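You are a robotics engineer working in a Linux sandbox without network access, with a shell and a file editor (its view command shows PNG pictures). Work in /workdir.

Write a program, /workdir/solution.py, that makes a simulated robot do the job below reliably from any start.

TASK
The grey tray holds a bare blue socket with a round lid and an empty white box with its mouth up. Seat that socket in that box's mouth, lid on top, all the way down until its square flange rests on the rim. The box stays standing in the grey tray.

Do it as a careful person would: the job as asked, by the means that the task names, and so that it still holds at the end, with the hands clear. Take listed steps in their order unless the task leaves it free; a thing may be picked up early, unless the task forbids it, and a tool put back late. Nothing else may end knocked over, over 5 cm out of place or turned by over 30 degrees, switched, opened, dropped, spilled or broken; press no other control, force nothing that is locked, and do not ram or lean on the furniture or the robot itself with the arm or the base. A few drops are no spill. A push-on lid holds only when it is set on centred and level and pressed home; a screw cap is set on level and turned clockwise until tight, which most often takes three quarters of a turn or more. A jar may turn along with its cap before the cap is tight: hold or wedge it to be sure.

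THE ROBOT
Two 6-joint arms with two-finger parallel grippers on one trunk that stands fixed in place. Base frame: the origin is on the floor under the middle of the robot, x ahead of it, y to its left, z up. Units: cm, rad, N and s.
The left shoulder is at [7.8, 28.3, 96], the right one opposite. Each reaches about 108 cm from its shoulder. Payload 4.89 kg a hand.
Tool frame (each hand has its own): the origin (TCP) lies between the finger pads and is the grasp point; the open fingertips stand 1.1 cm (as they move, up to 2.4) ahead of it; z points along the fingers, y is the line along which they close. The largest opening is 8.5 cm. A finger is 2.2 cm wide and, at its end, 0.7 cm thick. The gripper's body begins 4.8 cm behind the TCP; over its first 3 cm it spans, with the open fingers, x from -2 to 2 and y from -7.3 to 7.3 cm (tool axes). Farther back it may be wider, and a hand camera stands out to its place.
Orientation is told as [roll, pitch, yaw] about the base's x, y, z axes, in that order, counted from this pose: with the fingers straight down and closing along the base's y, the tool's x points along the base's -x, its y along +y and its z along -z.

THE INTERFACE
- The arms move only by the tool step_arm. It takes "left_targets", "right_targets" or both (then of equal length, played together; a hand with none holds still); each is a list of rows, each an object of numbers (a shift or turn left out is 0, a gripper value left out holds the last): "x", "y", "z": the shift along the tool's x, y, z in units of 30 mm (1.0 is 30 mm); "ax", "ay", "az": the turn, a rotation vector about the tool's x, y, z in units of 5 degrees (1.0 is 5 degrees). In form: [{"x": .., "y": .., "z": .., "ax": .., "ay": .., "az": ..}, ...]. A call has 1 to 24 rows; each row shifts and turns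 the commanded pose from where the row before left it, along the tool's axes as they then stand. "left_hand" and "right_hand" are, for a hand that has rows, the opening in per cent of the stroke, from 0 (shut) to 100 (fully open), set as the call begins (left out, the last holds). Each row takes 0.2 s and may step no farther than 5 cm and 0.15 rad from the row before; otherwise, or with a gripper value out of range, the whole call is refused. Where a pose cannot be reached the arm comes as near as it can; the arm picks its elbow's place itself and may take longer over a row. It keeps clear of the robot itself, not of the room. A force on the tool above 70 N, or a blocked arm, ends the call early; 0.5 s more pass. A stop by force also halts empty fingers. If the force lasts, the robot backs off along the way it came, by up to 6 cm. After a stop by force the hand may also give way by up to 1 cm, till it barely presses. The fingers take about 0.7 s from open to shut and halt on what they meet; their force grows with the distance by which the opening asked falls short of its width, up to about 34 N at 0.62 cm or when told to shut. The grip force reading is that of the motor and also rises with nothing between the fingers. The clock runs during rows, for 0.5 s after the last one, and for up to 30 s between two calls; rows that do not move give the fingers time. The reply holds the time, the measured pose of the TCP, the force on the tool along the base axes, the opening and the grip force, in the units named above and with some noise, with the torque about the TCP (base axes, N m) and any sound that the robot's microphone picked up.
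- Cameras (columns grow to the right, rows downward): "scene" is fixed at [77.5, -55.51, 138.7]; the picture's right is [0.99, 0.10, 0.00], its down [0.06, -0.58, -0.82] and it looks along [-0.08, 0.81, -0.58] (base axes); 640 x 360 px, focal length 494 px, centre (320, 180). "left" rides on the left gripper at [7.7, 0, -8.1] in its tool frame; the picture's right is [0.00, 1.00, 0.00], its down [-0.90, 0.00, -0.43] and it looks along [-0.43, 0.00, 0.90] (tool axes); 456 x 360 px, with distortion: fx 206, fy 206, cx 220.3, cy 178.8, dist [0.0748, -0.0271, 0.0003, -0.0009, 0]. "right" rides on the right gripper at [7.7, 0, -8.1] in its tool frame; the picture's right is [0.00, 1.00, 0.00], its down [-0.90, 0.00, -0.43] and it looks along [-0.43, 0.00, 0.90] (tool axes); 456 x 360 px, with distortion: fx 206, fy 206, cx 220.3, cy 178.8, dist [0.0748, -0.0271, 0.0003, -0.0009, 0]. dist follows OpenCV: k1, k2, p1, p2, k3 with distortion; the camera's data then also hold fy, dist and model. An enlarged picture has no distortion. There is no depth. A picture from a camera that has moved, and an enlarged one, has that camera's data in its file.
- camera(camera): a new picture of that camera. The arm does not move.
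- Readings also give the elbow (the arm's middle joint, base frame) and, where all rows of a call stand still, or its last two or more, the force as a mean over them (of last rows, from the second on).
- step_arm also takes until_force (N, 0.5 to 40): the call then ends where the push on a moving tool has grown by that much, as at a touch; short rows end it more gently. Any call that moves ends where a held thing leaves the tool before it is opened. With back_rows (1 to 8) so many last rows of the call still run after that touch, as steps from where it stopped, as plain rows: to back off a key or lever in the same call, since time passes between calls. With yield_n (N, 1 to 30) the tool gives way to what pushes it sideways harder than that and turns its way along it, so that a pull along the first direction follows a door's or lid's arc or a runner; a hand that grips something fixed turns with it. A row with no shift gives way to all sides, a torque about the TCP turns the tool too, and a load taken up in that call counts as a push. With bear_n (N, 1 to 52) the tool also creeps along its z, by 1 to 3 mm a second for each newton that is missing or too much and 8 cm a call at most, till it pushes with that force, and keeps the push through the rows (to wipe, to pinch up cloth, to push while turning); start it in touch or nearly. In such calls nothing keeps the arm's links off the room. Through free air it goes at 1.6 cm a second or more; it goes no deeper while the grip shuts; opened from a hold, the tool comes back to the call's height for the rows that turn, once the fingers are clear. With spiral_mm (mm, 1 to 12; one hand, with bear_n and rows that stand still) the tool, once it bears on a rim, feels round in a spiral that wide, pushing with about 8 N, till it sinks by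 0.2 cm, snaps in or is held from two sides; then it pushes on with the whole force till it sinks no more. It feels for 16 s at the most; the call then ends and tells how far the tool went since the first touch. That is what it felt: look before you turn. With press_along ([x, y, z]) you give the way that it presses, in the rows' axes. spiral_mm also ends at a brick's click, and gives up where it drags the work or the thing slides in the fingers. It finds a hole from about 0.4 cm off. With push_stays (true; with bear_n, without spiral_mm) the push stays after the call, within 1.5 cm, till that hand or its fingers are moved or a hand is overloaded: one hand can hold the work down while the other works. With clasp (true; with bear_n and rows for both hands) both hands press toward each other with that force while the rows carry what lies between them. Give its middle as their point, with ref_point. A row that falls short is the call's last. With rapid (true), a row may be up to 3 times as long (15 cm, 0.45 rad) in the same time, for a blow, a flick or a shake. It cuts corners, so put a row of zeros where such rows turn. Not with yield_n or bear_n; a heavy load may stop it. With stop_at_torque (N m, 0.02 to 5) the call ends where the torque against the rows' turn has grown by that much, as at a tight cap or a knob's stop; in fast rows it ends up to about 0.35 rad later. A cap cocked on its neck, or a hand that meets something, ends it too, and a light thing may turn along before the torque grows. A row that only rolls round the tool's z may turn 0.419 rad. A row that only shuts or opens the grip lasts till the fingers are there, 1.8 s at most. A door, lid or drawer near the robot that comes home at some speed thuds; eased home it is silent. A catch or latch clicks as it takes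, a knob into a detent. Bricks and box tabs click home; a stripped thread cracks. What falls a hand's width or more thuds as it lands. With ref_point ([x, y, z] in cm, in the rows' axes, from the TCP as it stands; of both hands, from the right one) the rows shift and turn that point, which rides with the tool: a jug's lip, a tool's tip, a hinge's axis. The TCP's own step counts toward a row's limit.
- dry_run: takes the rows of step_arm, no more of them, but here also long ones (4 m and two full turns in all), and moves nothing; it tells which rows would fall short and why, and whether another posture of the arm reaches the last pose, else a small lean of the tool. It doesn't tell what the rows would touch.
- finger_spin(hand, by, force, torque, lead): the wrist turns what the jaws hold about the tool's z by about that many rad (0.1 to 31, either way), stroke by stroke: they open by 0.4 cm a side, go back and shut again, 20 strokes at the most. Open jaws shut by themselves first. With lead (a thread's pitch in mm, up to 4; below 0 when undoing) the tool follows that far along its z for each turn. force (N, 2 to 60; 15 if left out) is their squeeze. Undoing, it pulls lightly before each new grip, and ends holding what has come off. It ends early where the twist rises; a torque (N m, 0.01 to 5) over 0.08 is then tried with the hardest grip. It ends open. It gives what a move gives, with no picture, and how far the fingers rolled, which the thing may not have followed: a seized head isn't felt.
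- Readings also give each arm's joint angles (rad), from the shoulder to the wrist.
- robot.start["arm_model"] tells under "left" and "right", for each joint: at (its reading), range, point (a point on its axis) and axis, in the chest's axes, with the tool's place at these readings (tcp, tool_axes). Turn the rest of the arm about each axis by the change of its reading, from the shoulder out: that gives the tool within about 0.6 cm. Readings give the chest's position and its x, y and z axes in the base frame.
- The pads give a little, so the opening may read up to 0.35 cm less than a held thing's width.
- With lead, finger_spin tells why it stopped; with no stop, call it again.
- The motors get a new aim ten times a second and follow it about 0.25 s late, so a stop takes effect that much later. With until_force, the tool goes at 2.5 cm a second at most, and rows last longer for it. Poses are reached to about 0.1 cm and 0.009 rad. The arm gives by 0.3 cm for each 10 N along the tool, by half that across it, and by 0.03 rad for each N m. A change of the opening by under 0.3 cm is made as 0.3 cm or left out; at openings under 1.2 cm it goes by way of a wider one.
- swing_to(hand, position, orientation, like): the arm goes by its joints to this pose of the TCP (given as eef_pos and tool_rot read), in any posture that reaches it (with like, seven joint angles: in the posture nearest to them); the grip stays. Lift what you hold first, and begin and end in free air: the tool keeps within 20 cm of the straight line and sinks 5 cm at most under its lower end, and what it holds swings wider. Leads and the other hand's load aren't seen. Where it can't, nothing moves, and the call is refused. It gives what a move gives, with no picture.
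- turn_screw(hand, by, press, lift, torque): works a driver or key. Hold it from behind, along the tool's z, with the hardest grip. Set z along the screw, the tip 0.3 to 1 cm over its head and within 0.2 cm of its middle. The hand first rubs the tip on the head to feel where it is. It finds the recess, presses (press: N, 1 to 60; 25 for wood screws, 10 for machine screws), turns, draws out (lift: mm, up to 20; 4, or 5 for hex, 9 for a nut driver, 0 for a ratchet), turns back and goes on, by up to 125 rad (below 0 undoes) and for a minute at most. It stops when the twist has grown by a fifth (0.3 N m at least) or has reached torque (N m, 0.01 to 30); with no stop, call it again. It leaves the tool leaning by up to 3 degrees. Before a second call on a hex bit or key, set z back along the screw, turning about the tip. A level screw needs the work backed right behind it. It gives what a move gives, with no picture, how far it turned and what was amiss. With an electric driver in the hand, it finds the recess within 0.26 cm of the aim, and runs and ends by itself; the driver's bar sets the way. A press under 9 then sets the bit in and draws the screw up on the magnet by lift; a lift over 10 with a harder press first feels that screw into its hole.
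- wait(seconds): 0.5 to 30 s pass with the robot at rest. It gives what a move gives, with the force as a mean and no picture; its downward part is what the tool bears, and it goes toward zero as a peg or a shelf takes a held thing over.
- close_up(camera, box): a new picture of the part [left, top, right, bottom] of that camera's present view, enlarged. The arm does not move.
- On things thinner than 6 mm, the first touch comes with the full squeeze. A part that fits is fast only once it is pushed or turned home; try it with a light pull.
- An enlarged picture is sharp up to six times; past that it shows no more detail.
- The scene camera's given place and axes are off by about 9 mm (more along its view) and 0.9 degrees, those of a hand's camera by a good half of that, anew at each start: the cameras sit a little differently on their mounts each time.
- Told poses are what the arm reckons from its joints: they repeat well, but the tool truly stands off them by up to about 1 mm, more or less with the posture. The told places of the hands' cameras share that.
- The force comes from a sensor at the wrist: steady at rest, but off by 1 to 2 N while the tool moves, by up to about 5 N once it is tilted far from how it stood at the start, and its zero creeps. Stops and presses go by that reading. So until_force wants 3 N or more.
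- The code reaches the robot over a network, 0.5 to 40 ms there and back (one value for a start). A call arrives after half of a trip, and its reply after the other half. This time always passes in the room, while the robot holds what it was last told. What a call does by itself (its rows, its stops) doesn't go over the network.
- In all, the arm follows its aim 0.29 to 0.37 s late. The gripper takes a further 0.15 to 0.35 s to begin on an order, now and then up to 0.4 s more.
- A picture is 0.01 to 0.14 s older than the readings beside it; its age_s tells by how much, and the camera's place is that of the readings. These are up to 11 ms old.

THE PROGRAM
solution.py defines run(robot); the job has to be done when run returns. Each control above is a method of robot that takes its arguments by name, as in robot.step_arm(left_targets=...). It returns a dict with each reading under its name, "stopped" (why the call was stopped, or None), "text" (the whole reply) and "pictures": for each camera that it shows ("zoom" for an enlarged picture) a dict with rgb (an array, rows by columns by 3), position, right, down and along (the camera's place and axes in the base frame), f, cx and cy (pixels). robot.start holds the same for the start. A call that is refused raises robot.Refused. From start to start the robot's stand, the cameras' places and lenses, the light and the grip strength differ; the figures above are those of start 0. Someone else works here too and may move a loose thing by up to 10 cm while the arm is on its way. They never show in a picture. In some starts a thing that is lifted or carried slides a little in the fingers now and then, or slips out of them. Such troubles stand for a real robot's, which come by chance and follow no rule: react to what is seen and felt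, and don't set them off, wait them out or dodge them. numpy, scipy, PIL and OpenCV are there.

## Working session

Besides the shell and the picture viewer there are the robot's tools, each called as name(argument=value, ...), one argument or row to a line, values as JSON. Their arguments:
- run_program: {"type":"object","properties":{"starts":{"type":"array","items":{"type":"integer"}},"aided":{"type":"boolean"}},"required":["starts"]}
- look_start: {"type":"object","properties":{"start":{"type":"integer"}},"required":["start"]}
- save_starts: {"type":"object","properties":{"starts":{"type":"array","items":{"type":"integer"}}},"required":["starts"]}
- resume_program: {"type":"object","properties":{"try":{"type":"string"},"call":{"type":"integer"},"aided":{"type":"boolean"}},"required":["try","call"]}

Start 0 reads:
time_s: 0.0
left_eef_pos: [63.23, 35.89, 111.23]
left_tool_rot: [0.0, 0.0, 0.0]
left_wrist_force: [0.0, 0.0, 0.0]
left_wrist_torque: [0.0, 0.0, 0.0]
left_grip_width: 8.51
left_grip_force: 0.1
left_joint angles: [-0.129, 0.162, 0.0, 1.473, 1.635, 1.571, -0.129]
left_elbow: [12.89, 42.2, 137.91]
right_eef_pos: [54.03, -14.9, 107.47]
right_tool_rot: [0.002, -0.002, 0.0]
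right_wrist_force: [0.0, 0.0, 0.0]
right_wrist_torque: [0.0, 0.0, 0.0]
right_grip_width: 8.51
right_grip_force: 0.2
right_joint angles: [0.269, 0.113, 0.0, 1.625, 1.742, 1.571, 0.269]
right_elbow: [10.48, -40.09, 138.21]
chest position: [0.0, -0.01, 96.01]
chest axes: [[1.0, -0.0002, 0.0], [0.0002, 1.0, 0.0], [0.0, 0.0, 1.0]]
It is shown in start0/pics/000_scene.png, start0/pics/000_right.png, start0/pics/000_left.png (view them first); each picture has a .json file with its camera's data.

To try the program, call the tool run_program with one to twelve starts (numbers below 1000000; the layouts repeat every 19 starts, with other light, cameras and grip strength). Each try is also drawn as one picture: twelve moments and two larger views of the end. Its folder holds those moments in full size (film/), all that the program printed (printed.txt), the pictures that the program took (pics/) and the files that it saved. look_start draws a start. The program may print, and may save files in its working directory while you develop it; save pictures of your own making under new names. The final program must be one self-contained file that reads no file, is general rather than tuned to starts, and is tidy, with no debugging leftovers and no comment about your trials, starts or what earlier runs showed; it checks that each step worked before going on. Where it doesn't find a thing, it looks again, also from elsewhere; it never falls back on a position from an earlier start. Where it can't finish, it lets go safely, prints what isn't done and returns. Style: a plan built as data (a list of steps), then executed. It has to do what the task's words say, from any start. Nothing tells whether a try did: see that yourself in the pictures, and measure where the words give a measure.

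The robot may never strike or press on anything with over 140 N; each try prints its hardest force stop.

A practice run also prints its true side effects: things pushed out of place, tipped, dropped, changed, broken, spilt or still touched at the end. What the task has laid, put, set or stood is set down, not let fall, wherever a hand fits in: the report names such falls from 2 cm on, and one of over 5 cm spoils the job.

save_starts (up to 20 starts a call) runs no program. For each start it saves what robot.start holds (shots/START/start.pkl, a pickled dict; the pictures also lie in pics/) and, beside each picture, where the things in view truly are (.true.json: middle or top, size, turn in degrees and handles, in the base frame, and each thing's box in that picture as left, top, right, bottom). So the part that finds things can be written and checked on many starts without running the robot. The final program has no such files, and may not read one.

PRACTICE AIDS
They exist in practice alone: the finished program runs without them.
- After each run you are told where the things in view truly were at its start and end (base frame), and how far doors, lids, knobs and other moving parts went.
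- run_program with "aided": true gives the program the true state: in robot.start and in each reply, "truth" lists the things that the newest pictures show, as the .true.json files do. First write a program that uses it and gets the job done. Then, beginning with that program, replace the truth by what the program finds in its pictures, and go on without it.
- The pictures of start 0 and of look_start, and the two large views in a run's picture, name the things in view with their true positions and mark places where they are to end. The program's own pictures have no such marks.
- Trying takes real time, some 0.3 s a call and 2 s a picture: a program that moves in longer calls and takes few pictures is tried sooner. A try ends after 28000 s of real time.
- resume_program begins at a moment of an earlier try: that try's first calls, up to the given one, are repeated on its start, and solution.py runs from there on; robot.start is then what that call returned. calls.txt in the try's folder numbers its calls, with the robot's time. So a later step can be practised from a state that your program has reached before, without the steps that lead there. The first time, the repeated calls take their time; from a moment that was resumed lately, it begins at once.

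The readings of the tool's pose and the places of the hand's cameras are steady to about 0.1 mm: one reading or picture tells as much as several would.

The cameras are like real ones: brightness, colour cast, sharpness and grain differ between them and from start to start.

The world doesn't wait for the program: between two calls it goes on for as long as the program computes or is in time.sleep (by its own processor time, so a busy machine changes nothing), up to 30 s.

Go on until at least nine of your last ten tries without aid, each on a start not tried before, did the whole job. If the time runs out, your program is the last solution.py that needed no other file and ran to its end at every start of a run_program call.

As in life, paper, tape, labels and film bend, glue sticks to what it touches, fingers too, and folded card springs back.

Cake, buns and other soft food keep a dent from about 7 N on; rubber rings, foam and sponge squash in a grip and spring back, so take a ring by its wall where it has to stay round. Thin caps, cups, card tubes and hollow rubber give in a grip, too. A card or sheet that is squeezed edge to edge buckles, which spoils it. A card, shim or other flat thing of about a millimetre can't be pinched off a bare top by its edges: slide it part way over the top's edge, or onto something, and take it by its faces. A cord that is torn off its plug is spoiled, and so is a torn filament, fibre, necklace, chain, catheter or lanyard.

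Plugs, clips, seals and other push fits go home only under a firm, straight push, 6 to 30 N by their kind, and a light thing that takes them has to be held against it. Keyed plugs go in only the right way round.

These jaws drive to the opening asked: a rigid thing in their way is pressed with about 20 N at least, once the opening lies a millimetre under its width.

```bash
cd /workdir; ls -laR . | head -50; cat start0/pics/*.json; nproc; free -g; python3 -c "import numpy,scipy,cv2,PIL;print(numpy.__version__,scipy.__version__,cv2.__version__,PIL.__version__)"; python3 --version
```

```text
.:
total 16
drwxr-xr-x  4 agent agent 4096 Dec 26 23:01 .
drwxr-xr-x 22 root  root  4096 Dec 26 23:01 ..
drwxr-xr-x  2 agent agent 4096 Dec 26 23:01 pics
drwxr-xr-x  3 agent agent 4096 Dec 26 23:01 start0

./pics:
total 8
drwxr-xr-x 2 agent agent 4096 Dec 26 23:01 .
drwxr-xr-x 4 agent agent 4096 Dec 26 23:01 ..

./start0:
total 12
drwxr-xr-x 3 agent agent 4096 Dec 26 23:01 .
drwxr-xr-x 4 agent agent 4096 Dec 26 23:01 ..
drwxr-xr-x 2 agent agent 4096 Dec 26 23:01 pics

./start0/pics:
total 708
drwxr-xr-x 2 agent agent   4096 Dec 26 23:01 .
drwxr-xr-x 3 agent agent   4096 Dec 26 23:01 ..
-rw-r--r-- 1 agent agent    272 Jan  1  1970 000_left.json
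-rw-r--r-- 1 agent agent 201858 Jan  1  1970 000_left.png
-rw-r--r-- 1 agent agent    273 Jan  1  1970 000_right.json
-rw-r--r-- 1 agent agent 180381 Jan  1  1970 000_right.png
-rw-r--r-- 1 agent agent    194 Jan  1  1970 000_scene.json
-rw-r--r-- 1 agent agent 314913 Jan  1  1970 000_scene.png
{"position": [55.57, 35.88, 119.37], "right": [0.0007, 1.0, 0.0012], "down": [0.9031, -0.0011, 0.4294], "along": [0.4294, 0.0008, -0.9031], "f": 206.0, "cx": 220.3, "cy": 178.8, "fy": 206.0, "dist": [0.0748, -0.0271, 0.0003, -0.0009, 0], "model": "radial", "age_s": 0.026}{"position": [46.33, -14.95, 115.64], "right": [0.0006, 1.0, 0.0022], "down": [0.9026, -0.0015, 0.4305], "along": [0.4305, 0.0017, -0.9026], "f": 206.0, "cx": 220.3, "cy": 178.8, "fy": 206.0, "dist": [0.0748, -0.0271, 0.0003, -0.0009, 0], "model": "radial", "age_s": 0.035}{"position": [77.5, -55.51, 138.7], "right": [0.9948, 0.1022, 0.0], "down": [0.0591, -0.5752, -0.8159], "along": [-0.0834, 0.8116, -0.5782], "f": 494.5, "cx": 320.0, "cy": 180.0, "age_s": 0.108}2
               total        used        free      shared  buff/cache   available
Mem:               3           0           3           0           0           3
Swap:              0           0           0
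2.3.5 1.16.1 4.12.0 12.3.0
Python 3.13.15
```

View /workdir/start0/pics/000_scene.png

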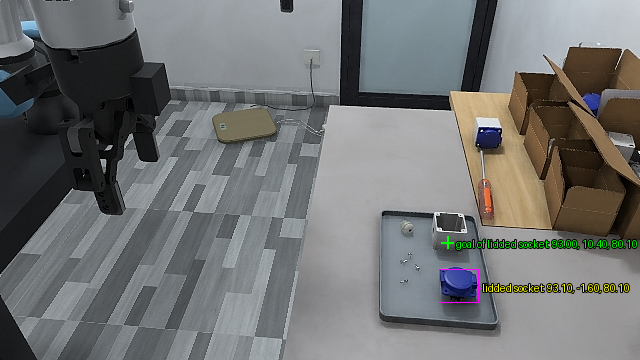

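View /workdir/start0/pics/000_right.png

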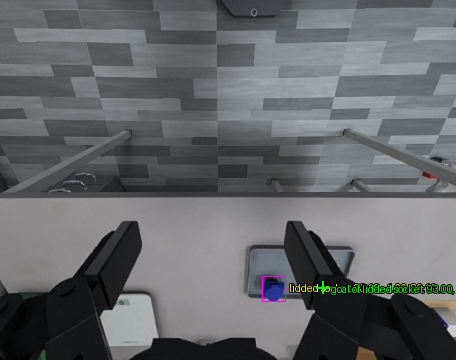

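View /workdir/start0/pics/000_left.png

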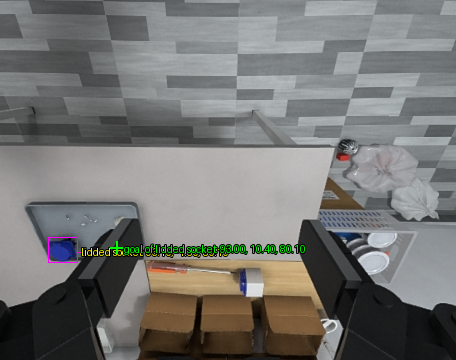

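save_starts(
  starts=[0,1,2,3,4,5,6,7,8,9,10,11,12,13,14,15,16,17,18],
)

```text
shots/0: start.pkl, pics/000_scene.true.json, pics/000_right.true.json, pics/000_left.true.json
shots/1: start.pkl, pics/000_scene.true.json, pics/000_right.true.json, pics/000_left.true.json
shots/2: start.pkl, pics/000_scene.true.json, pics/000_right.true.json, pics/000_left.true.json
shots/3: start.pkl, pics/000_scene.true.json, pics/000_right.true.json, pics/000_left.true.json
shots/4: start.pkl, pics/000_scene.true.json, pics/000_right.true.json, pics/000_left.true.json
shots/5: start.pkl, pics/000_scene.true.json, pics/000_right.true.json, pics/000_left.true.json
shots/6: start.pkl, pics/000_scene.true.json, pics/000_right.true.json, pics/000_left.true.json
shots/7: start.pkl, pics/000_scene.true.json, pics/000_right.true.json, pics/000_left.true.json
shots/8: start.pkl, pics/000_scene.true.json, pics/000_right.true.json, pics/000_left.true.json
shots/9: start.pkl, pics/000_scene.true.json, pics/000_right.true.json, pics/000_left.true.json
shots/10: start.pkl, pics/000_scene.true.json, pics/000_right.true.json, pics/000_left.true.json
shots/11: start.pkl, pics/000_scene.true.json, pics/000_right.true.json, pics/000_left.true.json
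shots/12: start.pkl, pics/000_scene.true.json, pics/000_right.true.json, pics/000_left.true.json
shots/13: start.pkl, pics/000_scene.true.json, pics/000_right.true.json, pics/000_left.true.json
shots/14: start.pkl, pics/000_scene.true.json, pics/000_right.true.json, pics/000_left.true.json
shots/15: start.pkl, pics/000_scene.true.json, pics/000_right.true.json, pics/000_left.true.json
shots/16: start.pkl, pics/000_scene.true.json, pics/000_right.true.json, pics/000_left.true.json
shots/17: start.pkl, pics/000_scene.true.json, pics/000_right.true.json, pics/000_left.true.json
shots/18: start.pkl, pics/000_scene.true.json, pics/000_right.true.json, pics/000_left.true.json
```

```bash
cd /workdir; ls shots/0/pics; cat shots/0/pics/000_scene.true.json; echo; cat shots/0/pics/000_right.true.json; echo; python3 -c "
import pickle
d=pickle.load(open('shots/0/start.pkl','rb'))
for k,v in d.items():
    if k=='pictures':
        for c,p in v.items(): print(c,{a:(b if a!='rgb' else b.shape) for a,b in p.items()})
    else: print(k,repr(v))
"
for i in $(seq 0 18); do echo $i; cat shots/$i/pics/000_scene.true.json; echo; done
```

```text
000_left.json
000_left.png
000_left.true.json
000_right.json
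000_right.png
000_right.true.json
000_scene.json
000_scene.png
000_scene.true.json
{"time_s": 0.0, "things": [{"name": "lidded socket", "centre": [93.1, -1.6, 80.1], "size": [5.0, 5.2, 3.7], "yaw": -90.0, "tilt": 0, "foot_top_z": [78.3, 82.0], "box": [439, 269, 478, 302]}, {"name": "socket box mouth", "top": [93.0, 10.4, 80.1], "size": [4.3, 4.3], "yaw": -90.0}]}
{"time_s": 0.0, "things": [{"name": "lidded socket", "centre": [93.1, -1.6, 80.1], "size": [5.0, 5.2, 3.7], "yaw": -90.0, "tilt": 0, "foot_top_z": [78.3, 82.0], "box": [262, 276, 285, 301]}, {"name": "socket box mouth", "top": [93.0, 10.4, 80.1], "size": [4.3, 4.3], "yaw": -90.0}]}
stopped None
text 'time_s: 0.0\nleft_eef_pos: [63.23, 35.89, 111.23]\nleft_tool_rot: [0.0, 0.0, 0.0]\nleft_wrist_force: [0.0, 0.0, 0.0]\nleft_wrist_torque: [0.0, 0.0, 0.0]\nleft_grip_width: 8.51\nleft_grip_force: 0.1\nleft_joint angles: [-0.129, 0.162, 0.0, 1.473, 1.635, 1.571, -0.129]\nleft_elbow: [12.89, 42.2, 137.91]\nright_eef_pos: [54.03, -14.9, 107.47]\nright_tool_rot: [0.002, -0.002, 0.0]\nright_wrist_force: [0.0, 0.0, 0.0]\nright_wrist_torque: [0.0, 0.0, 0.0]\nright_grip_width: 8.51\nright_grip_force: 0.2\nright_joint angles: [0.269, 0.113, 0.0, 1.625, 1.742, 1.571, 0.269]\nright_elbow: [10.48, -40.09, 138.21]\nchest position: [0.0, -0.01, 96.01]\nchest axes: [[1.0, -0.0002, 0.0], [0.0002, 1.0, 0.0], [0.0, 0.0, 1.0]]'
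time_s 0.0
left_eef_pos [63.23, 35.89, 111.23]
left_tool_rot [0.0, 0.0, 0.0]
left_wrist_force [0.0, 0.0, 0.0]
left_wrist_torque [0.0, 0.0, 0.0]
left_grip_width 8.51
left_grip_force 0.1
left_joint angles [-0.129, 0.162, 0.0, 1.473, 1.635, 1.571, -0.129]
left_elbow [12.89, 42.2, 137.91]
right_eef_pos [54.03, -14.9, 107.47]
right_tool_rot [0.002, -0.002, 0.0]
right_wrist_force [0.0, 0.0, 0.0]
right_wrist_torque [0.0, 0.0, 0.0]
right_grip_width 8.51
right_grip_force 0.2
right_joint angles [0.269, 0.113, 0.0, 1.625, 1.742, 1.571, 0.269]
right_elbow [10.48, -40.09, 138.21]
chest position [0.0, -0.01, 96.01]
chest axes [[1.0, -0.0002, 0.0], [0.0002, 1.0, 0.0], [0.0, 0.0, 1.0]]
scene {'position': array([ 77.5 , -55.51, 138.7 ]), 'right': array([0.9948, 0.1022, 0.    ]), 'down': array([ 0.0591, -0.5752, -0.8159]), 'along': array([-0.0834,  0.8116, -0.5782]), 'f': 494.5, 'cx': 320.0, 'cy': 180.0, 'age_s': 0.108, 'rgb': (360, 640, 3)}
right {'position': array([ 46.33, -14.95, 115.64]), 'right': array([6.0e-04, 1.0e+00, 2.2e-03]), 'down': array([ 0.9026, -0.0015,  0.4305]), 'along': array([ 0.4305,  0.0017, -0.9026]), 'f': 206.0, 'cx': 220.3, 'cy': 178.8, 'fy': 206.0, 'dist': array([ 0.0748, -0.0271,  0.0003, -0.0009,  0.    ]), 'model': 'radial', 'age_s': 0.035, 'rgb': (360, 456, 3)}
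left {'position': array([ 55.57,  35.88, 119.37]), 'right': array([7.0e-04, 1.0e+00, 1.2e-03]), 'down': array([ 0.9031, -0.0011,  0.4294]), 'along': array([ 4.294e-01,  8.000e-04, -9.031e-01]), 'f': 206.0, 'cx': 220.3, 'cy': 178.8, 'fy': 206.0, 'dist': array([ 0.0748, -0.0271,  0.0003, -0.0009,  0.    ]), 'model': 'radial', 'age_s': 0.026, 'rgb': (360, 456, 3)}
arm_model {'left': {'at': [-0.12881, 0.16162, 0.0, 1.47341, 1.63537, 1.57045, -0.12898], 'range': [[-2.96706, 2.96706], [-1.65806, 1.95477], [0.0, 0.0], [0.03491, 2.86234], [-1.15192, 4.76475], [-2.96706, 2.96706], [-3.05433, 3.05433]], 'point': [[6.0, 42.0, 0.0], [7.77, 28.31, 0.0], [7.77, 28.31, 0.0], [12.87, 42.18, 41.95], [51.67, 47.21, 39.43], [53.3, 34.61, 39.43], [63.22, 35.89, 29.43]], 'axis': [[0.0, 0.0, -1.0], [-0.1284, 0.9917, 0.0], [0.0, 0.0, 0.0], [-0.1284, 0.9917, 0.0], [0.1284, -0.9917, 0.0], [0.9917, 0.1284, 0.0003], [-0.0003, 0.0002, 1.0]], 'slides': [False, False, False, False, False, False, False], 'tcp': [63.22, 35.89, 15.23], 'tool_axes': [[-1.0, 0.0003, -0.0003], [0.0003, 1.0, -0.0002], [0.0003, -0.0002, -1.0]]}, 'right': {'at': [0.26808, 0.11362, 0.0, 1.62577, 1.74097, 1.5701, 0.26826], 'range': [[-2.96706, 2.96706], [-1.65806, 1.95477], [0.0, 0.0], [0.03491, 2.86234], [-1.15192, 4.76475], [-2.96706, 2.96706], [-3.05433, 3.05433]], 'point': [[6.0, -42.0, 0.0], [2.34, -28.69, 0.0], [2.34, -28.69, 0.0], [10.46, -40.05, 42.23], [47.72, -29.81, 35.65], [44.36, -17.56, 35.65], [54.02, -14.9, 25.67]], 'axis': [[0.0, 0.0, 1.0], [-0.2649, 0.9643, 0.0], [0.0, 0.0, 0.0], [-0.2649, 0.9643, 0.0], [0.2649, -0.9643, 0.0], [-0.9643, -0.2649, -0.0017], [0.0014, 0.0012, -1.0]], 'slides': [False, False, False, False, False, False, False], 'tcp': [54.04, -14.89, 11.46], 'tool_axes': [[-1.0, 0.0001, -0.0014], [0.0001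, 1.0, 0.0012], [0.0014, 0.0012, -1.0]]}}
0
{"time_s": 0.0, "things": [{"name": "lidded socket", "centre": [93.1, -1.6, 80.1], "size": [5.0, 5.2, 3.7], "yaw": -90.0, "tilt": 0, "foot_top_z": [78.3, 82.0], "box": [439, 269, 478, 302]}, {"name": "socket box mouth", "top": [93.0, 10.4, 80.1], "size": [4.3, 4.3], "yaw": -90.0}]}
1
{"time_s": 0.0, "things": [{"name": "lidded socket", "centre": [98.1, -11.6, 80.1], "size": [5.0, 5.2, 3.7], "yaw": -90.0, "tilt": 0, "foot_top_z": [78.3, 82.0], "box": [283, 296, 311, 324]}, {"name": "socket box mouth", "top": [98.0, 0.4, 80.1], "size": [4.3, 4.3], "yaw": -90.0}, {"name": "socket lid", "centre": [97.9, -11.6, 81.8], "handles": [[95.5, -11.6, 81.7]], "moves": "turns", "axis": [0.0, 1.0, 0.0], "pivot": [100.3, -11.6, 81.7], "now": -0.0, "shut_open": [0.0, 115.0], "box": [284, 294, 309, 323]}]}
2
{"time_s": 0.0, "things": [{"name": "lidded socket", "centre": [98.1, -6.6, 80.1], "size": [5.0, 5.2, 3.7], "yaw": -90.0, "tilt": 0, "foot_top_z": [78.3, 82.0], "box": [329, 298, 358, 327]}, {"name": "socket box mouth", "top": [98.0, 5.4, 80.1], "size": [4.3, 4.3], "yaw": -90.0}]}
3
{"time_s": 0.0, "things": [{"name": "lidded socket", "centre": [93.1, -1.6, 80.1], "size": [5.0, 5.2, 3.7], "yaw": -90.0, "tilt": 0, "foot_top_z": [78.3, 82.0], "box": [190, 244, 224, 274]}, {"name": "socket box mouth", "top": [93.0, 10.4, 80.1], "size": [4.3, 4.3], "yaw": -90.0}, {"name": "cable gland", "centre": [86.1, 12.2, 79.2], "size": [1.8, 2.1, 2.0], "yaw": 125.0, "tilt": 91, "foot_top_z": [78.3, 80.2], "box": [273, 285, 285, 296]}]}
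4
{"time_s": 0.0, "things": [{"name": "lidded socket", "centre": [98.1, -11.6, 80.1], "size": [5.0, 5.2, 3.7], "yaw": -90.0, "tilt": 0, "foot_top_z": [78.3, 82.0], "box": [160, 230, 192, 258]}, {"name": "socket box mouth", "top": [98.0, 0.4, 80.1], "size": [4.3, 4.3], "yaw": -90.0}]}
5
{"time_s": 0.0, "things": [{"name": "lidded socket", "centre": [98.1, -6.6, 80.1], "size": [5.0, 5.2, 3.7], "yaw": -90.0, "tilt": 0, "foot_top_z": [78.3, 82.0], "box": [187, 220, 216, 244]}, {"name": "socket box mouth", "top": [98.0, 5.4, 80.1], "size": [4.3, 4.3], "yaw": -90.0}]}
6
{"time_s": 0.0, "things": [{"name": "lidded socket", "centre": [98.1, -11.6, 80.1], "size": [5.0, 5.2, 3.7], "yaw": -90.0, "tilt": 0, "foot_top_z": [78.3, 82.0], "box": [265, 292, 295, 321]}, {"name": "socket box mouth", "top": [98.0, 0.4, 80.1], "size": [4.3, 4.3], "yaw": -90.0}]}
7
{"time_s": 0.0, "things": [{"name": "lidded socket", "centre": [98.1, -6.6, 80.1], "size": [5.0, 5.2, 3.7], "yaw": -90.0, "tilt": 0, "foot_top_z": [78.3, 82.0], "box": [399, 301, 442, 338]}, {"name": "socket box mouth", "top": [98.0, 5.4, 80.1], "size": [4.3, 4.3], "yaw": -90.0}]}
8
{"time_s": 0.0, "things": [{"name": "lidded socket", "centre": [98.1, -6.6, 80.1], "size": [5.0, 5.2, 3.7], "yaw": -90.0, "tilt": 0, "foot_top_z": [78.3, 82.0], "box": [250, 287, 283, 317]}, {"name": "socket box mouth", "top": [98.0, 5.4, 80.1], "size": [4.3, 4.3], "yaw": -90.0}, {"name": "cable gland", "centre": [91.1, 7.2, 79.2], "size": [1.8, 2.1, 2.0], "yaw": 125.0, "tilt": 91, "foot_top_z": [78.3, 80.2], "box": [341, 283, 353, 295]}]}
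9
{"time_s": 0.0, "things": [{"name": "lidded socket", "centre": [98.1, -6.6, 80.1], "size": [5.0, 5.2, 3.7], "yaw": -90.0, "tilt": 0, "foot_top_z": [78.3, 82.0], "box": [265, 295, 298, 326]}, {"name": "socket box mouth", "top": [98.0, 5.4, 80.1], "size": [4.3, 4.3], "yaw": -90.0}, {"name": "socket lid", "centre": [97.9, -6.6, 81.8], "handles": [[95.5, -6.6, 81.7]], "moves": "turns", "axis": [0.0, 1.0, 0.0], "pivot": [100.3, -6.6, 81.7], "now": -0.0, "shut_open": [0.0, 115.0], "box": [267, 292, 296, 325]}, {"name": "grey parts tray", "centre": [95.0, -0.6, 78.7], "size": [24.0, 17.0, 1.4], "yaw": -90.0, "tilt": 0, "foot_top_z": [78.0, 79.4], "box": [242, 252, 396, 352]}]}
10
{"time_s": 0.0, "things": [{"name": "lidded socket", "centre": [98.1, -6.6, 80.1], "size": [5.0, 5.2, 3.7], "yaw": -90.0, "tilt": 0, "foot_top_z": [78.3, 82.0], "box": [435, 272, 473, 304]}, {"name": "socket box mouth", "top": [98.0, 5.4, 80.1], "size": [4.3, 4.3], "yaw": -90.0}]}
11
{"time_s": 0.0, "things": [{"name": "lidded socket", "centre": [98.1, -6.6, 80.1], "size": [5.0, 5.2, 3.7], "yaw": -90.0, "tilt": 0, "foot_top_z": [78.3, 82.0], "box": [152, 189, 183, 216]}, {"name": "socket box mouth", "top": [98.0, 5.4, 80.1], "size": [4.3, 4.3], "yaw": -90.0}, {"name": "parts scale tare button", "centre": [103.9, -52.0, 79.9], "handles": [[103.9, -52.0, 80.1]], "moves": "slides", "axis": [0.0, 0.0, -1.0], "now": -0.0, "shut_open": [0.0, 0.2], "box": [149, 55, 157, 60]}, {"name": "socket lid", "centre": [97.9, -6.6, 81.8], "handles": [[95.5, -6.6, 81.7]], "moves": "turns", "axis": [0.0, 1.0, 0.0], "pivot": [100.3, -6.6, 81.7], "now": -0.0, "shut_open": [0.0, 115.0], "box": [152, 188, 183, 210]}]}
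12
{"time_s": 0.0, "things": [{"name": "lidded socket", "centre": [98.1, -6.6, 80.1], "size": [5.0, 5.2, 3.7], "yaw": -90.0, "tilt": 0, "foot_top_z": [78.3, 82.0], "box": [421, 291, 458, 326]}, {"name": "socket box mouth", "top": [98.0, 5.4, 80.1], "size": [4.3, 4.3], "yaw": -90.0}]}
13
{"time_s": 0.0, "things": [{"name": "lidded socket", "centre": [98.1, -6.6, 80.1], "size": [5.0, 5.2, 3.7], "yaw": -90.0, "tilt": 0, "foot_top_z": [78.3, 82.0], "box": [392, 298, 435, 333]}, {"name": "socket box mouth", "top": [98.0, 5.4, 80.1], "size": [4.3, 4.3], "yaw": -90.0}, {"name": "socket lid", "centre": [97.9, -6.6, 81.8], "handles": [[95.5, -6.6, 81.7]], "moves": "turns", "axis": [0.0, 1.0, 0.0], "pivot": [100.3, -6.6, 81.7], "now": -0.0, "shut_open": [0.0, 115.0], "box": [397, 298, 431, 323]}]}
14
{"time_s": 0.0, "things": [{"name": "lidded socket", "centre": [98.1, -6.6, 80.1], "size": [5.0, 5.2, 3.7], "yaw": -90.0, "tilt": 0, "foot_top_z": [78.3, 82.0], "box": [186, 244, 215, 271]}, {"name": "socket box mouth", "top": [98.0, 5.4, 80.1], "size": [4.3, 4.3], "yaw": -90.0}]}
15
{"time_s": 0.0, "things": [{"name": "lidded socket", "centre": [98.1, -6.6, 80.1], "size": [5.0, 5.2, 3.7], "yaw": -90.0, "tilt": 0, "foot_top_z": [78.3, 82.0], "box": [277, 296, 306, 327]}, {"name": "socket box mouth", "top": [98.0, 5.4, 80.1], "size": [4.3, 4.3], "yaw": -90.0}, {"name": "cable gland", "centre": [91.1, 7.2, 79.2], "size": [1.8, 2.1, 2.0], "yaw": 125.0, "tilt": 91, "foot_top_z": [78.3, 80.2], "box": [354, 266, 367, 278]}]}
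16
{"time_s": 0.0, "things": [{"name": "lidded socket", "centre": [98.1, -6.6, 80.1], "size": [5.0, 5.2, 3.7], "yaw": -90.0, "tilt": 0, "foot_top_z": [78.3, 82.0], "box": [398, 294, 431, 327]}, {"name": "socket box mouth", "top": [98.0, 5.4, 80.1], "size": [4.3, 4.3], "yaw": -90.0}]}
17
{"time_s": 0.0, "things": [{"name": "lidded socket", "centre": [98.1, -6.6, 80.1], "size": [5.0, 5.2, 3.7], "yaw": -90.0, "tilt": 0, "foot_top_z": [78.3, 82.0], "box": [441, 275, 473, 302]}, {"name": "socket box mouth", "top": [98.0, 5.4, 80.1], "size": [4.3, 4.3], "yaw": -90.0}]}
18
{"time_s": 0.0, "things": [{"name": "lidded socket", "centre": [98.1, -6.6, 80.1], "size": [5.0, 5.2, 3.7], "yaw": -90.0, "tilt": 0, "foot_top_z": [78.3, 82.0], "box": [380, 289, 416, 324]}, {"name": "socket box mouth", "top": [98.0, 5.4, 80.1], "size": [4.3, 4.3], "yaw": -90.0}, {"name": "cable gland", "centre": [91.1, 7.2, 79.2], "size": [1.8, 2.1, 2.0], "yaw": 125.0, "tilt": 91, "foot_top_z": [78.3, 80.2], "box": [407, 235, 417, 247]}]}
```

```bash
cd /workdir; mkdir -p work; cat > work/montage.py <<'E'
import sys,cv2,numpy as np
def montage(ims,cols,labels=None):
    h=max(i.shape[0] for i in ims); w=max(i.shape[1] for i in ims)
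    rows=(len(ims)+cols-1)//cols
    M=np.zeros((rows*h,cols*w,3),np.uint8)
    for k,i in enumerate(ims):
        i=i.copy()
        if labels: cv2.putText(i,str(labels[k]),(4,16),0,0.55,(0,255,255),1,cv2.LINE_AA)
        M[k//cols*h:k//cols*h+i.shape[0],k%cols*w:k%cols*w+i.shape[1]]=i
    return M
if __name__=='__main__':
    out=sys.argv[1]; cols=int(sys.argv[2]); fs=sys.argv[3:]
    cv2.imwrite(out,montage([cv2.imread(f) for f in fs],cols,[f[-28:] for f in fs]))
E
python3 work/montage.py work/m1.png 3 $(for i in $(seq 1 9); do echo shots/$i/pics/000_scene.png; done); python3 work/montage.py work/m2.png 3 $(for i in $(seq 10 18); do echo shots/$i/pics/000_scene.png; done)
```

```text
(no output)
```

View /workdir/work/m1.png

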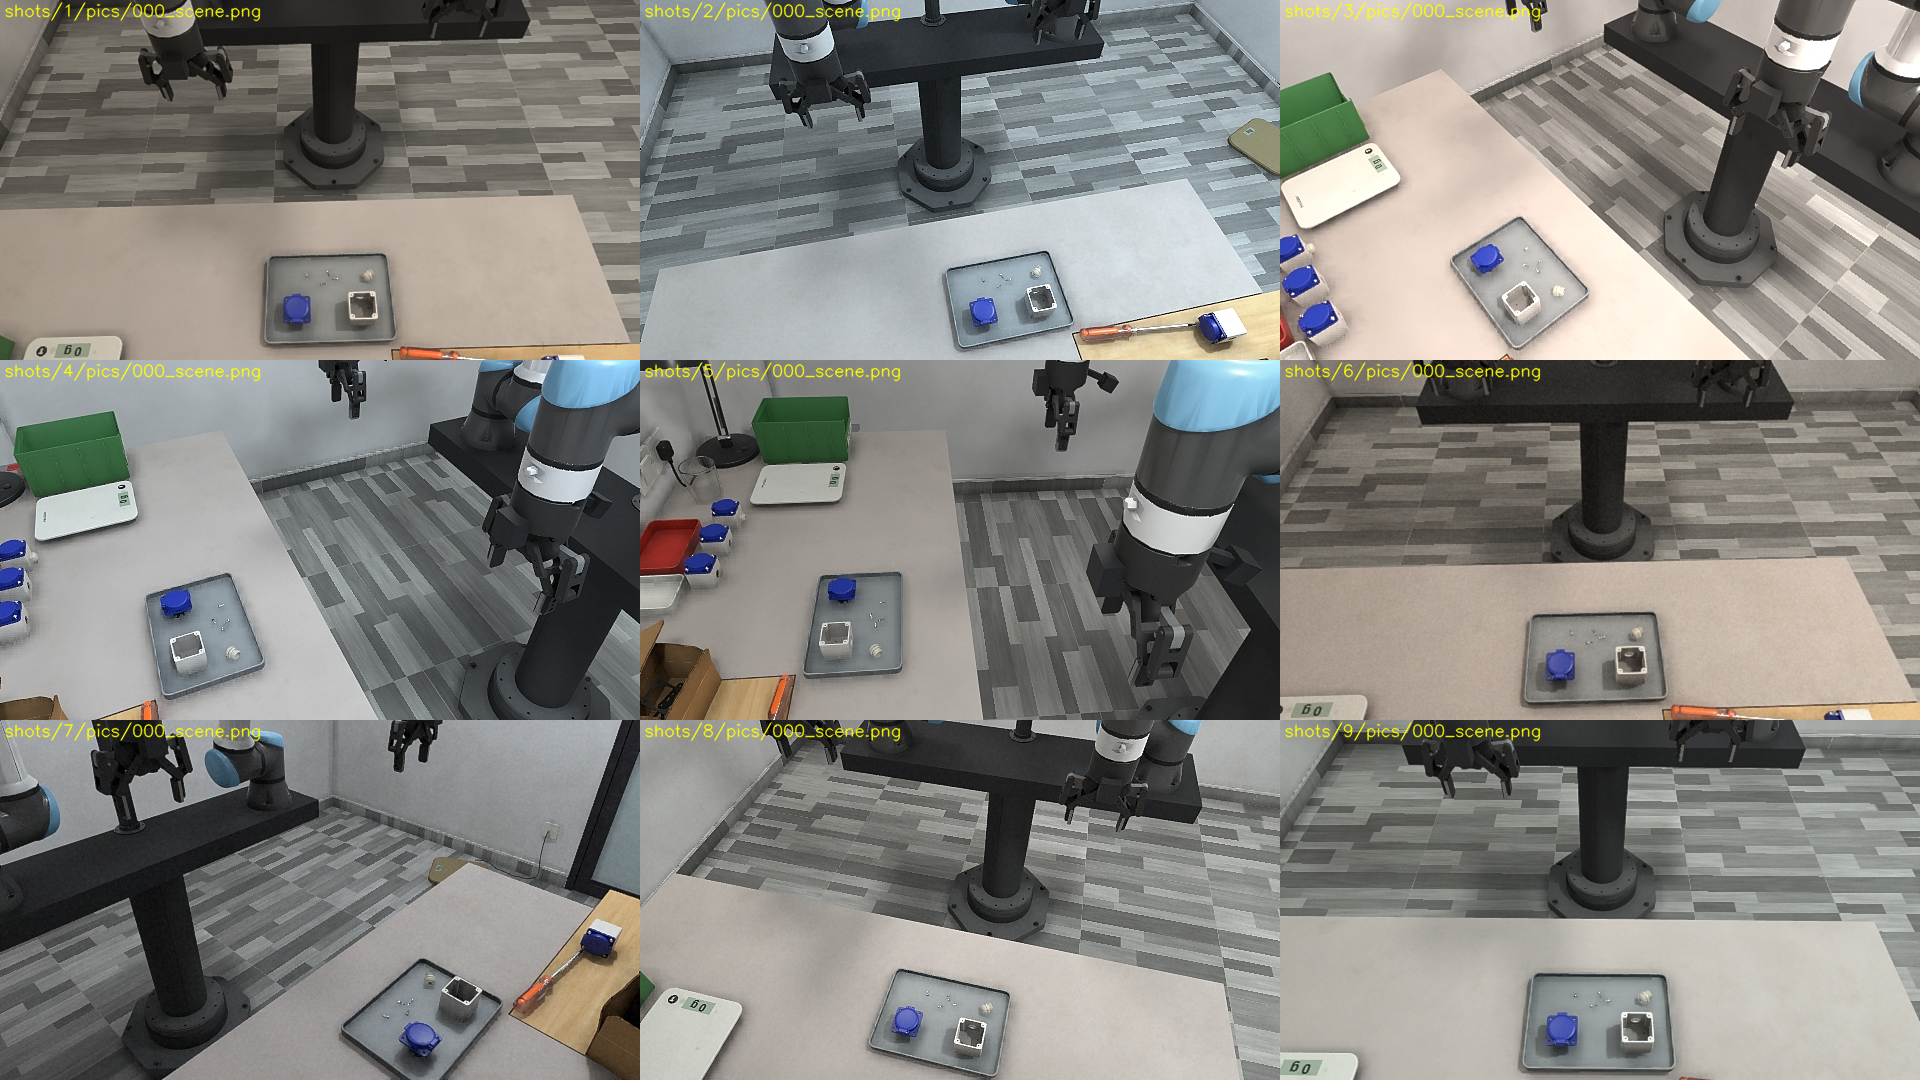

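View /workdir/work/m2.png

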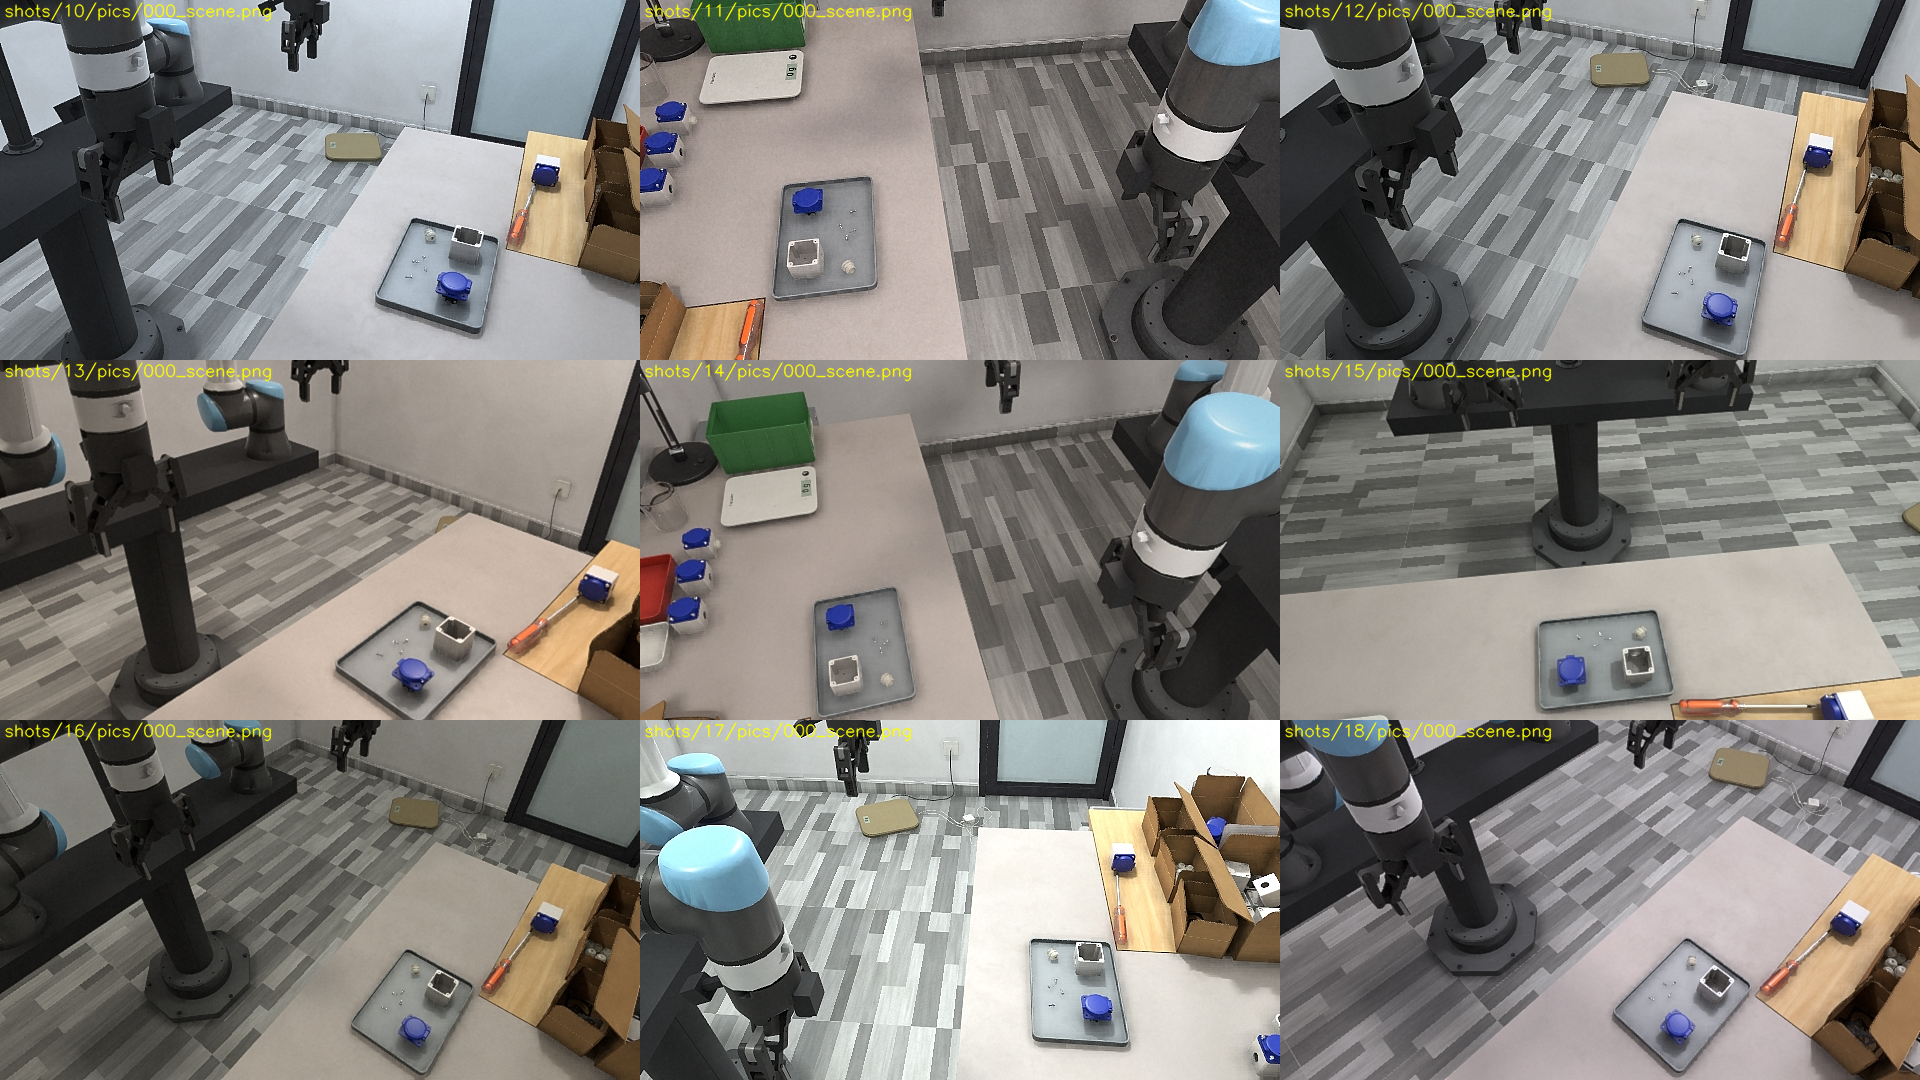

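```bash
cd /workdir; cat > work/lib.py <<'E'
import numpy as np, pickle, cv2
from scipy.spatial.transform import Rotation as Rot
R0=np.diag([-1.,1.,-1.])
def rot_of(rpy): return Rot.from_euler('xyz',rpy).as_matrix()@R0
class Arm:
    def __init__(s,robot,hand):
        s.robot=robot; s.hand=hand; s.take(robot.start)
    def take(s,r):
        s.r=r
        s.p=np.array(r[s.hand+'_eef_pos'],float); s.R=rot_of(r[s.hand+'_tool_rot'])
        return r
    def rows(s,p,R,step=4.0,turn=0.12):
        p=np.array(p,float)
        rv=Rot.from_matrix(s.R.T@R).as_rotvec()
        n=max(1,int(np.ceil(max(np.linalg.norm(p-s.p)/step,np.linalg.norm(rv)/turn))))
        out=[]
        for i in range(n):
            Ri=s.R@Rot.from_rotvec(rv*i/n).as_matrix()
            d=Ri.T@(p-s.p)/n/3.0; a=np.degrees(rv/n)/5
            out.append(dict(zip(('x','y','z','ax','ay','az'),map(float,(*d,*a)))))
        return out
    def step(s,rows,opening=None,**kw):
        kw[s.hand+'_targets']=rows
        if opening is not None: kw[s.hand+'_hand']=opening
        return s.take(s.robot.step_arm(**kw))
    def move(s,p,R,opening=None,step=4.0,turn=0.12,**kw):
        rows=s.rows(p,R,step,turn)
        for i in range(0,len(rows),24):
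            r=s.step(rows[i:i+24],opening,**kw)
        print('move',np.round(p,2),'->',np.round(s.p,2),r[s.hand+'_tool_rot'],r['stopped'],r[s.hand+'_wrist_force'],r['time_s'],list(r['pictures']))
        return r
def project(pic,P):
    P=np.atleast_2d(P)-pic['position']
    z=P@pic['along']; x=P@pic['right']/z; y=P@pic['down']/z
    if 'dist' in pic:
        k1,k2,p1,p2,k3=pic['dist']; r2=x*x+y*y; g=1+r2*(k1+r2*(k2+r2*k3))
        x,y=x*g+2*p1*x*y+p2*(r2+2*x*x), y*g+p1*(r2+2*y*y)+2*p2*x*y
    return np.c_[pic['cx']+pic['f']*x, pic['cy']+pic.get('fy',pic['f'])*y]
E
cat work/lib.py > solution.py; cat >> solution.py <<'E'
def run(robot):
    T={t['name']:t for t in robot.start['truth']} if isinstance(robot.start['truth'],list) else robot.start['truth']
    print(robot.start['truth'])
    S=np.array([93.1,-1.6,80.1]); B=np.array([93.0,10.4,80.1])
    a=Arm(robot,'right')
    log=[]
    def zoom(cam,pic,P,half):
        c=project(pic,P)[0]; d=np.linalg.norm(P-pic['position']); h=pic['f']*half/d
        r=robot.close_up(camera=cam,box=[int(c[0]-h*1.2),int(c[1]-h),int(c[0]+h*1.2),int(c[1]+h)])
        print({k:(v if k!='rgb' else v.shape) for k,v in r['pictures']['zoom'].items()})
        log.append(r)
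    zoom('scene',robot.start['pictures']['scene'],S,5)
    zoom('scene',robot.start['pictures']['scene'],B,5)
    def view(P,rpy,dist):
        R=rot_of(rpy)
        along=R@np.array([-0.43,0,0.903])
        p=P-along*dist-R@np.array([7.7,0,-8.1])
        r=a.move(p,R); log.append(r)
        r=robot.camera(camera='right'); log.append(r)
        print(r['text']); print(r.get('truth'))
        zoom('right',r['pictures']['right'],P,4.5)
    view((S+B)/2,[0,0,0],30)
    view(S,[0,0,0],20)
    view(B,[0,0,0],20)
    view(B,[0,-0.6,0],20)
    view(S,[0,-0.6,0],20)
    view(S,[0,0,1.57],20)
    view(B,[0,0,-1.57],20)
    pickle.dump(log,open('log.pkl','wb'))
E
```

```text
(no output)
```

run_program(
  starts=[0],
  aided=true,
)

```text
start 0: the program ran to its end; ended at 13 s after 23 calls; force stops 0; side effects: none; picture: runs/002_start0/film.png
truly, at the start (base frame, cm): lidded socket middle [93.1, -1.6, 80.1], turned -90.0 degrees; socket box mouth top [93.0, 10.4, 80.1], turned -90.0 degrees
truly, at the end (base frame, cm): lidded socket middle [93.1, -1.6, 80.1], turned -90.0 degrees; socket box mouth top [93.0, 10.4, 80.1], turned -90.0 degrees; socket lid middle [92.9, -1.6, 81.8], turned to -0.0 degrees (shut 0.0, open 115.0); screw middle [85.3, 0.1, 78.5], turned 88.0 degrees; screw middle [87.5, 3.4, 78.5], turned -2.0 degrees; grey parts tray middle [90.0, 4.4, 78.7], turned -90.0 degrees; screw middle [85.5, 4.4, 78.5], turned -87.0 degrees; screw middle [86.5, 5.6, 78.5], turned 158.0 degrees; socket box middle [93.0, 10.4, 80.4], turned -90.0 degrees; cable gland middle [86.1, 12.2, 79.2], turned 125.0 degrees; cross-head screwdriver middle [102.0, 28.4, 79.2], turned -96.0 degrees; gasket carton right flap middle [116.5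, 15.1, 85.5], turned to 0.0 degrees (shut -90.0, open 0.0); socket with four started screws middle [121.5, -9.0, 80.1], turned -90.0 degrees; gasket carton front flap middle [112.8, 22.3, 85.8], turned to 8.0 degrees (shut -90.0, open 8.0); gasket carton middle [117.5, 21.6, 80.7], turned -98.0 degrees; gasket carton back flap middle [121.7, 21.0, 85.8], turned to -1.6 degrees (shut -90.0, open 0.0)
truly, parts that move: socket lid turns from 0 (shut) to 115 (open) degrees: -0 at the start, -0 to -0 on the way, -0 at the end; gasket carton right flap turns from -90 (shut) to 0 (open) degrees: 0 at the start, 0 to 0 on the way, 0 at the end; gasket carton front flap turns from -90 (shut) to 8 (open) degrees: 8 at the start, 8 to 8 on the way, 8 at the end; socket lid turns from 0 (shut) to 115 (open) degrees: -0 at the start, -0 to -0 on the way, -0 at the end; socket lid turns from 0 (shut) to 115 (open) degrees: -0 at the start, -0 to -0 on the way, -0 at the end; gasket carton left flap turns from -90 (shut) to 0 (open) degrees: -15 at the start, -15 to -15 on the way, -15 at the end; socket lid turns from 0 (shut) to 115 (open) degrees: -0 at the start, -0 to -0 on the way, -0 at the end; gasket carton back flap turns from -90 (shut) to 0 (open) degrees: -1.6 at the start, -1.6 to -1.6 on the way, -1.6 at the end
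yaw': -90.0}, {'name': 'socket lid', 'centre': [92.9, -1.6, 81.8], 'handles': [[90.6, -1.6, 81.7]], 'moves': 'turns', 'axis': [0.0, 1.0, 0.0], 'pivot': [95.4, -1.6, 81.7], 'now': -0.0, 'shut_open': [0.0, 115.0]}, {'name': 'screw', 'centre': [85.3, 0.1, 78.5], 'size': [0.6, 0.6, 1.3], 'yaw': 88.0, 'tilt': 82, 'foot_top_z': [78.0, 79.0]}, {'name': 'screw', 'centre': [87.5, 3.4, 78.5], 'size': [0.6, 0.6, 1.3], 'yaw': -2.0, 'tilt': 82, 'foot_top_z': [78.0, 79.0]}, {'name': 'grey parts tray', 'centre': [90.0, 4.4, 78.7], 'size': [24.0, 17.0, 1.4], 'yaw': -90.0, 'tilt': 0, 'foot_top_z': [78.0, 79.4]}, {'name': 'screw', 'centre': [85.5, 4.4, 78.5], 'size': [0.6, 0.6, 1.3], 'yaw': -87.0, 'tilt': 82, 'foot_top_z': [78.0, 79.0]}, {'name': 'screw', 'centre': [86.5, 5.6, 78.5], 'size': [0.6, 0.6, 1.3], 'yaw': 158.0, 'tilt': 82, 'foot_top_z': [78.0, 79.0]}, {'name': 'socket box', 'centre': [93.0, 10.4, 80.4], 'size': [5.0, 5.0, 4.2], 'yaw': -90.0, 'tilt': 0, 'foot_top_z': [78.3, 82.5]}, {'name': 'cable gland', 'centre': [86.1, 12.2, 79.2], 'size': [1.8, 2.1, 2.0], 'yaw': 125.0, 'tilt': 91, 'foot_top_z': [78.3, 80.2]}, {'name': 'cross-head screwdriver', 'centre': [102.0, 28.4, 79.2], 'size': [2.3, 2.7, 24.0], 'yaw': -96.0, 'tilt': 90, 'foot_top_z': [78.0, 80.3], 'handles': [[101.2, 20.7, 79.2]]}, {'name': 'gasket carton right flap', 'centre': [116.5, 15.1, 85.5], 'handles': [[116.5, 15.1, 86.9]], 'moves': 'turns', 'axis': [0.99, -0.14, 0.0], 'pivot': [116.5, 15.1, 83.2], 'now': 0.0, 'shut_open': [-90.0, 0.0]}, {'name': 'socket with four started screws', 'centre': [121.5, -9.0, 80.1], 'size': [5.0, 5.0, 4.2], 'yaw': -90.0, 'tilt': 0, 'foot_top_z': [78.0, 82.2]}, {'name': 'gasket carton front flap', 'centre': [112.8, 22.3, 85.8], 'handles': [[112.6, 22.3, 87.2]], 'moves': 'turns', 'axis':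 [-0.14, -0.99, 0.0], 'pivot': [113.1, 22.2, 83.5], 'now': 8.0, 'shut_open': [-90.0, 8.0]}, {'name': 'gasket carton', 'centre': [117.5, 21.6, 80.7], 'size': [13.5, 9.0, 5.5], 'yaw': -98.0, 'tilt': 0, 'foot_top_z': [78.0, 83.5]}, {'name': 'gasket carton back flap', 'centre': [121.7, 21.0, 85.8], 'handles': [[121.7, 21.0, 87.2]], 'moves': 'turns', 'axis': [0.14, 0.99, 0.0], 'pivot': [121.8, 21.0, 83.5], 'now': -1.6, 'shut_open': [-90.0, 0.0]}]
{'position': array([87.22, -9.39, 96.71]), 'right': array([-0.8971,  0.4341, -0.082 ]), 'down': array([0.3285, 0.7795, 0.5334]), 'along': array([ 0.2955,  0.4516, -0.8419]), 'f': 1080.1, 'cx': 22.1, 'cy': -187.7, 'age_s': 0.049, 'rgb': (360, 456, 3)}
```

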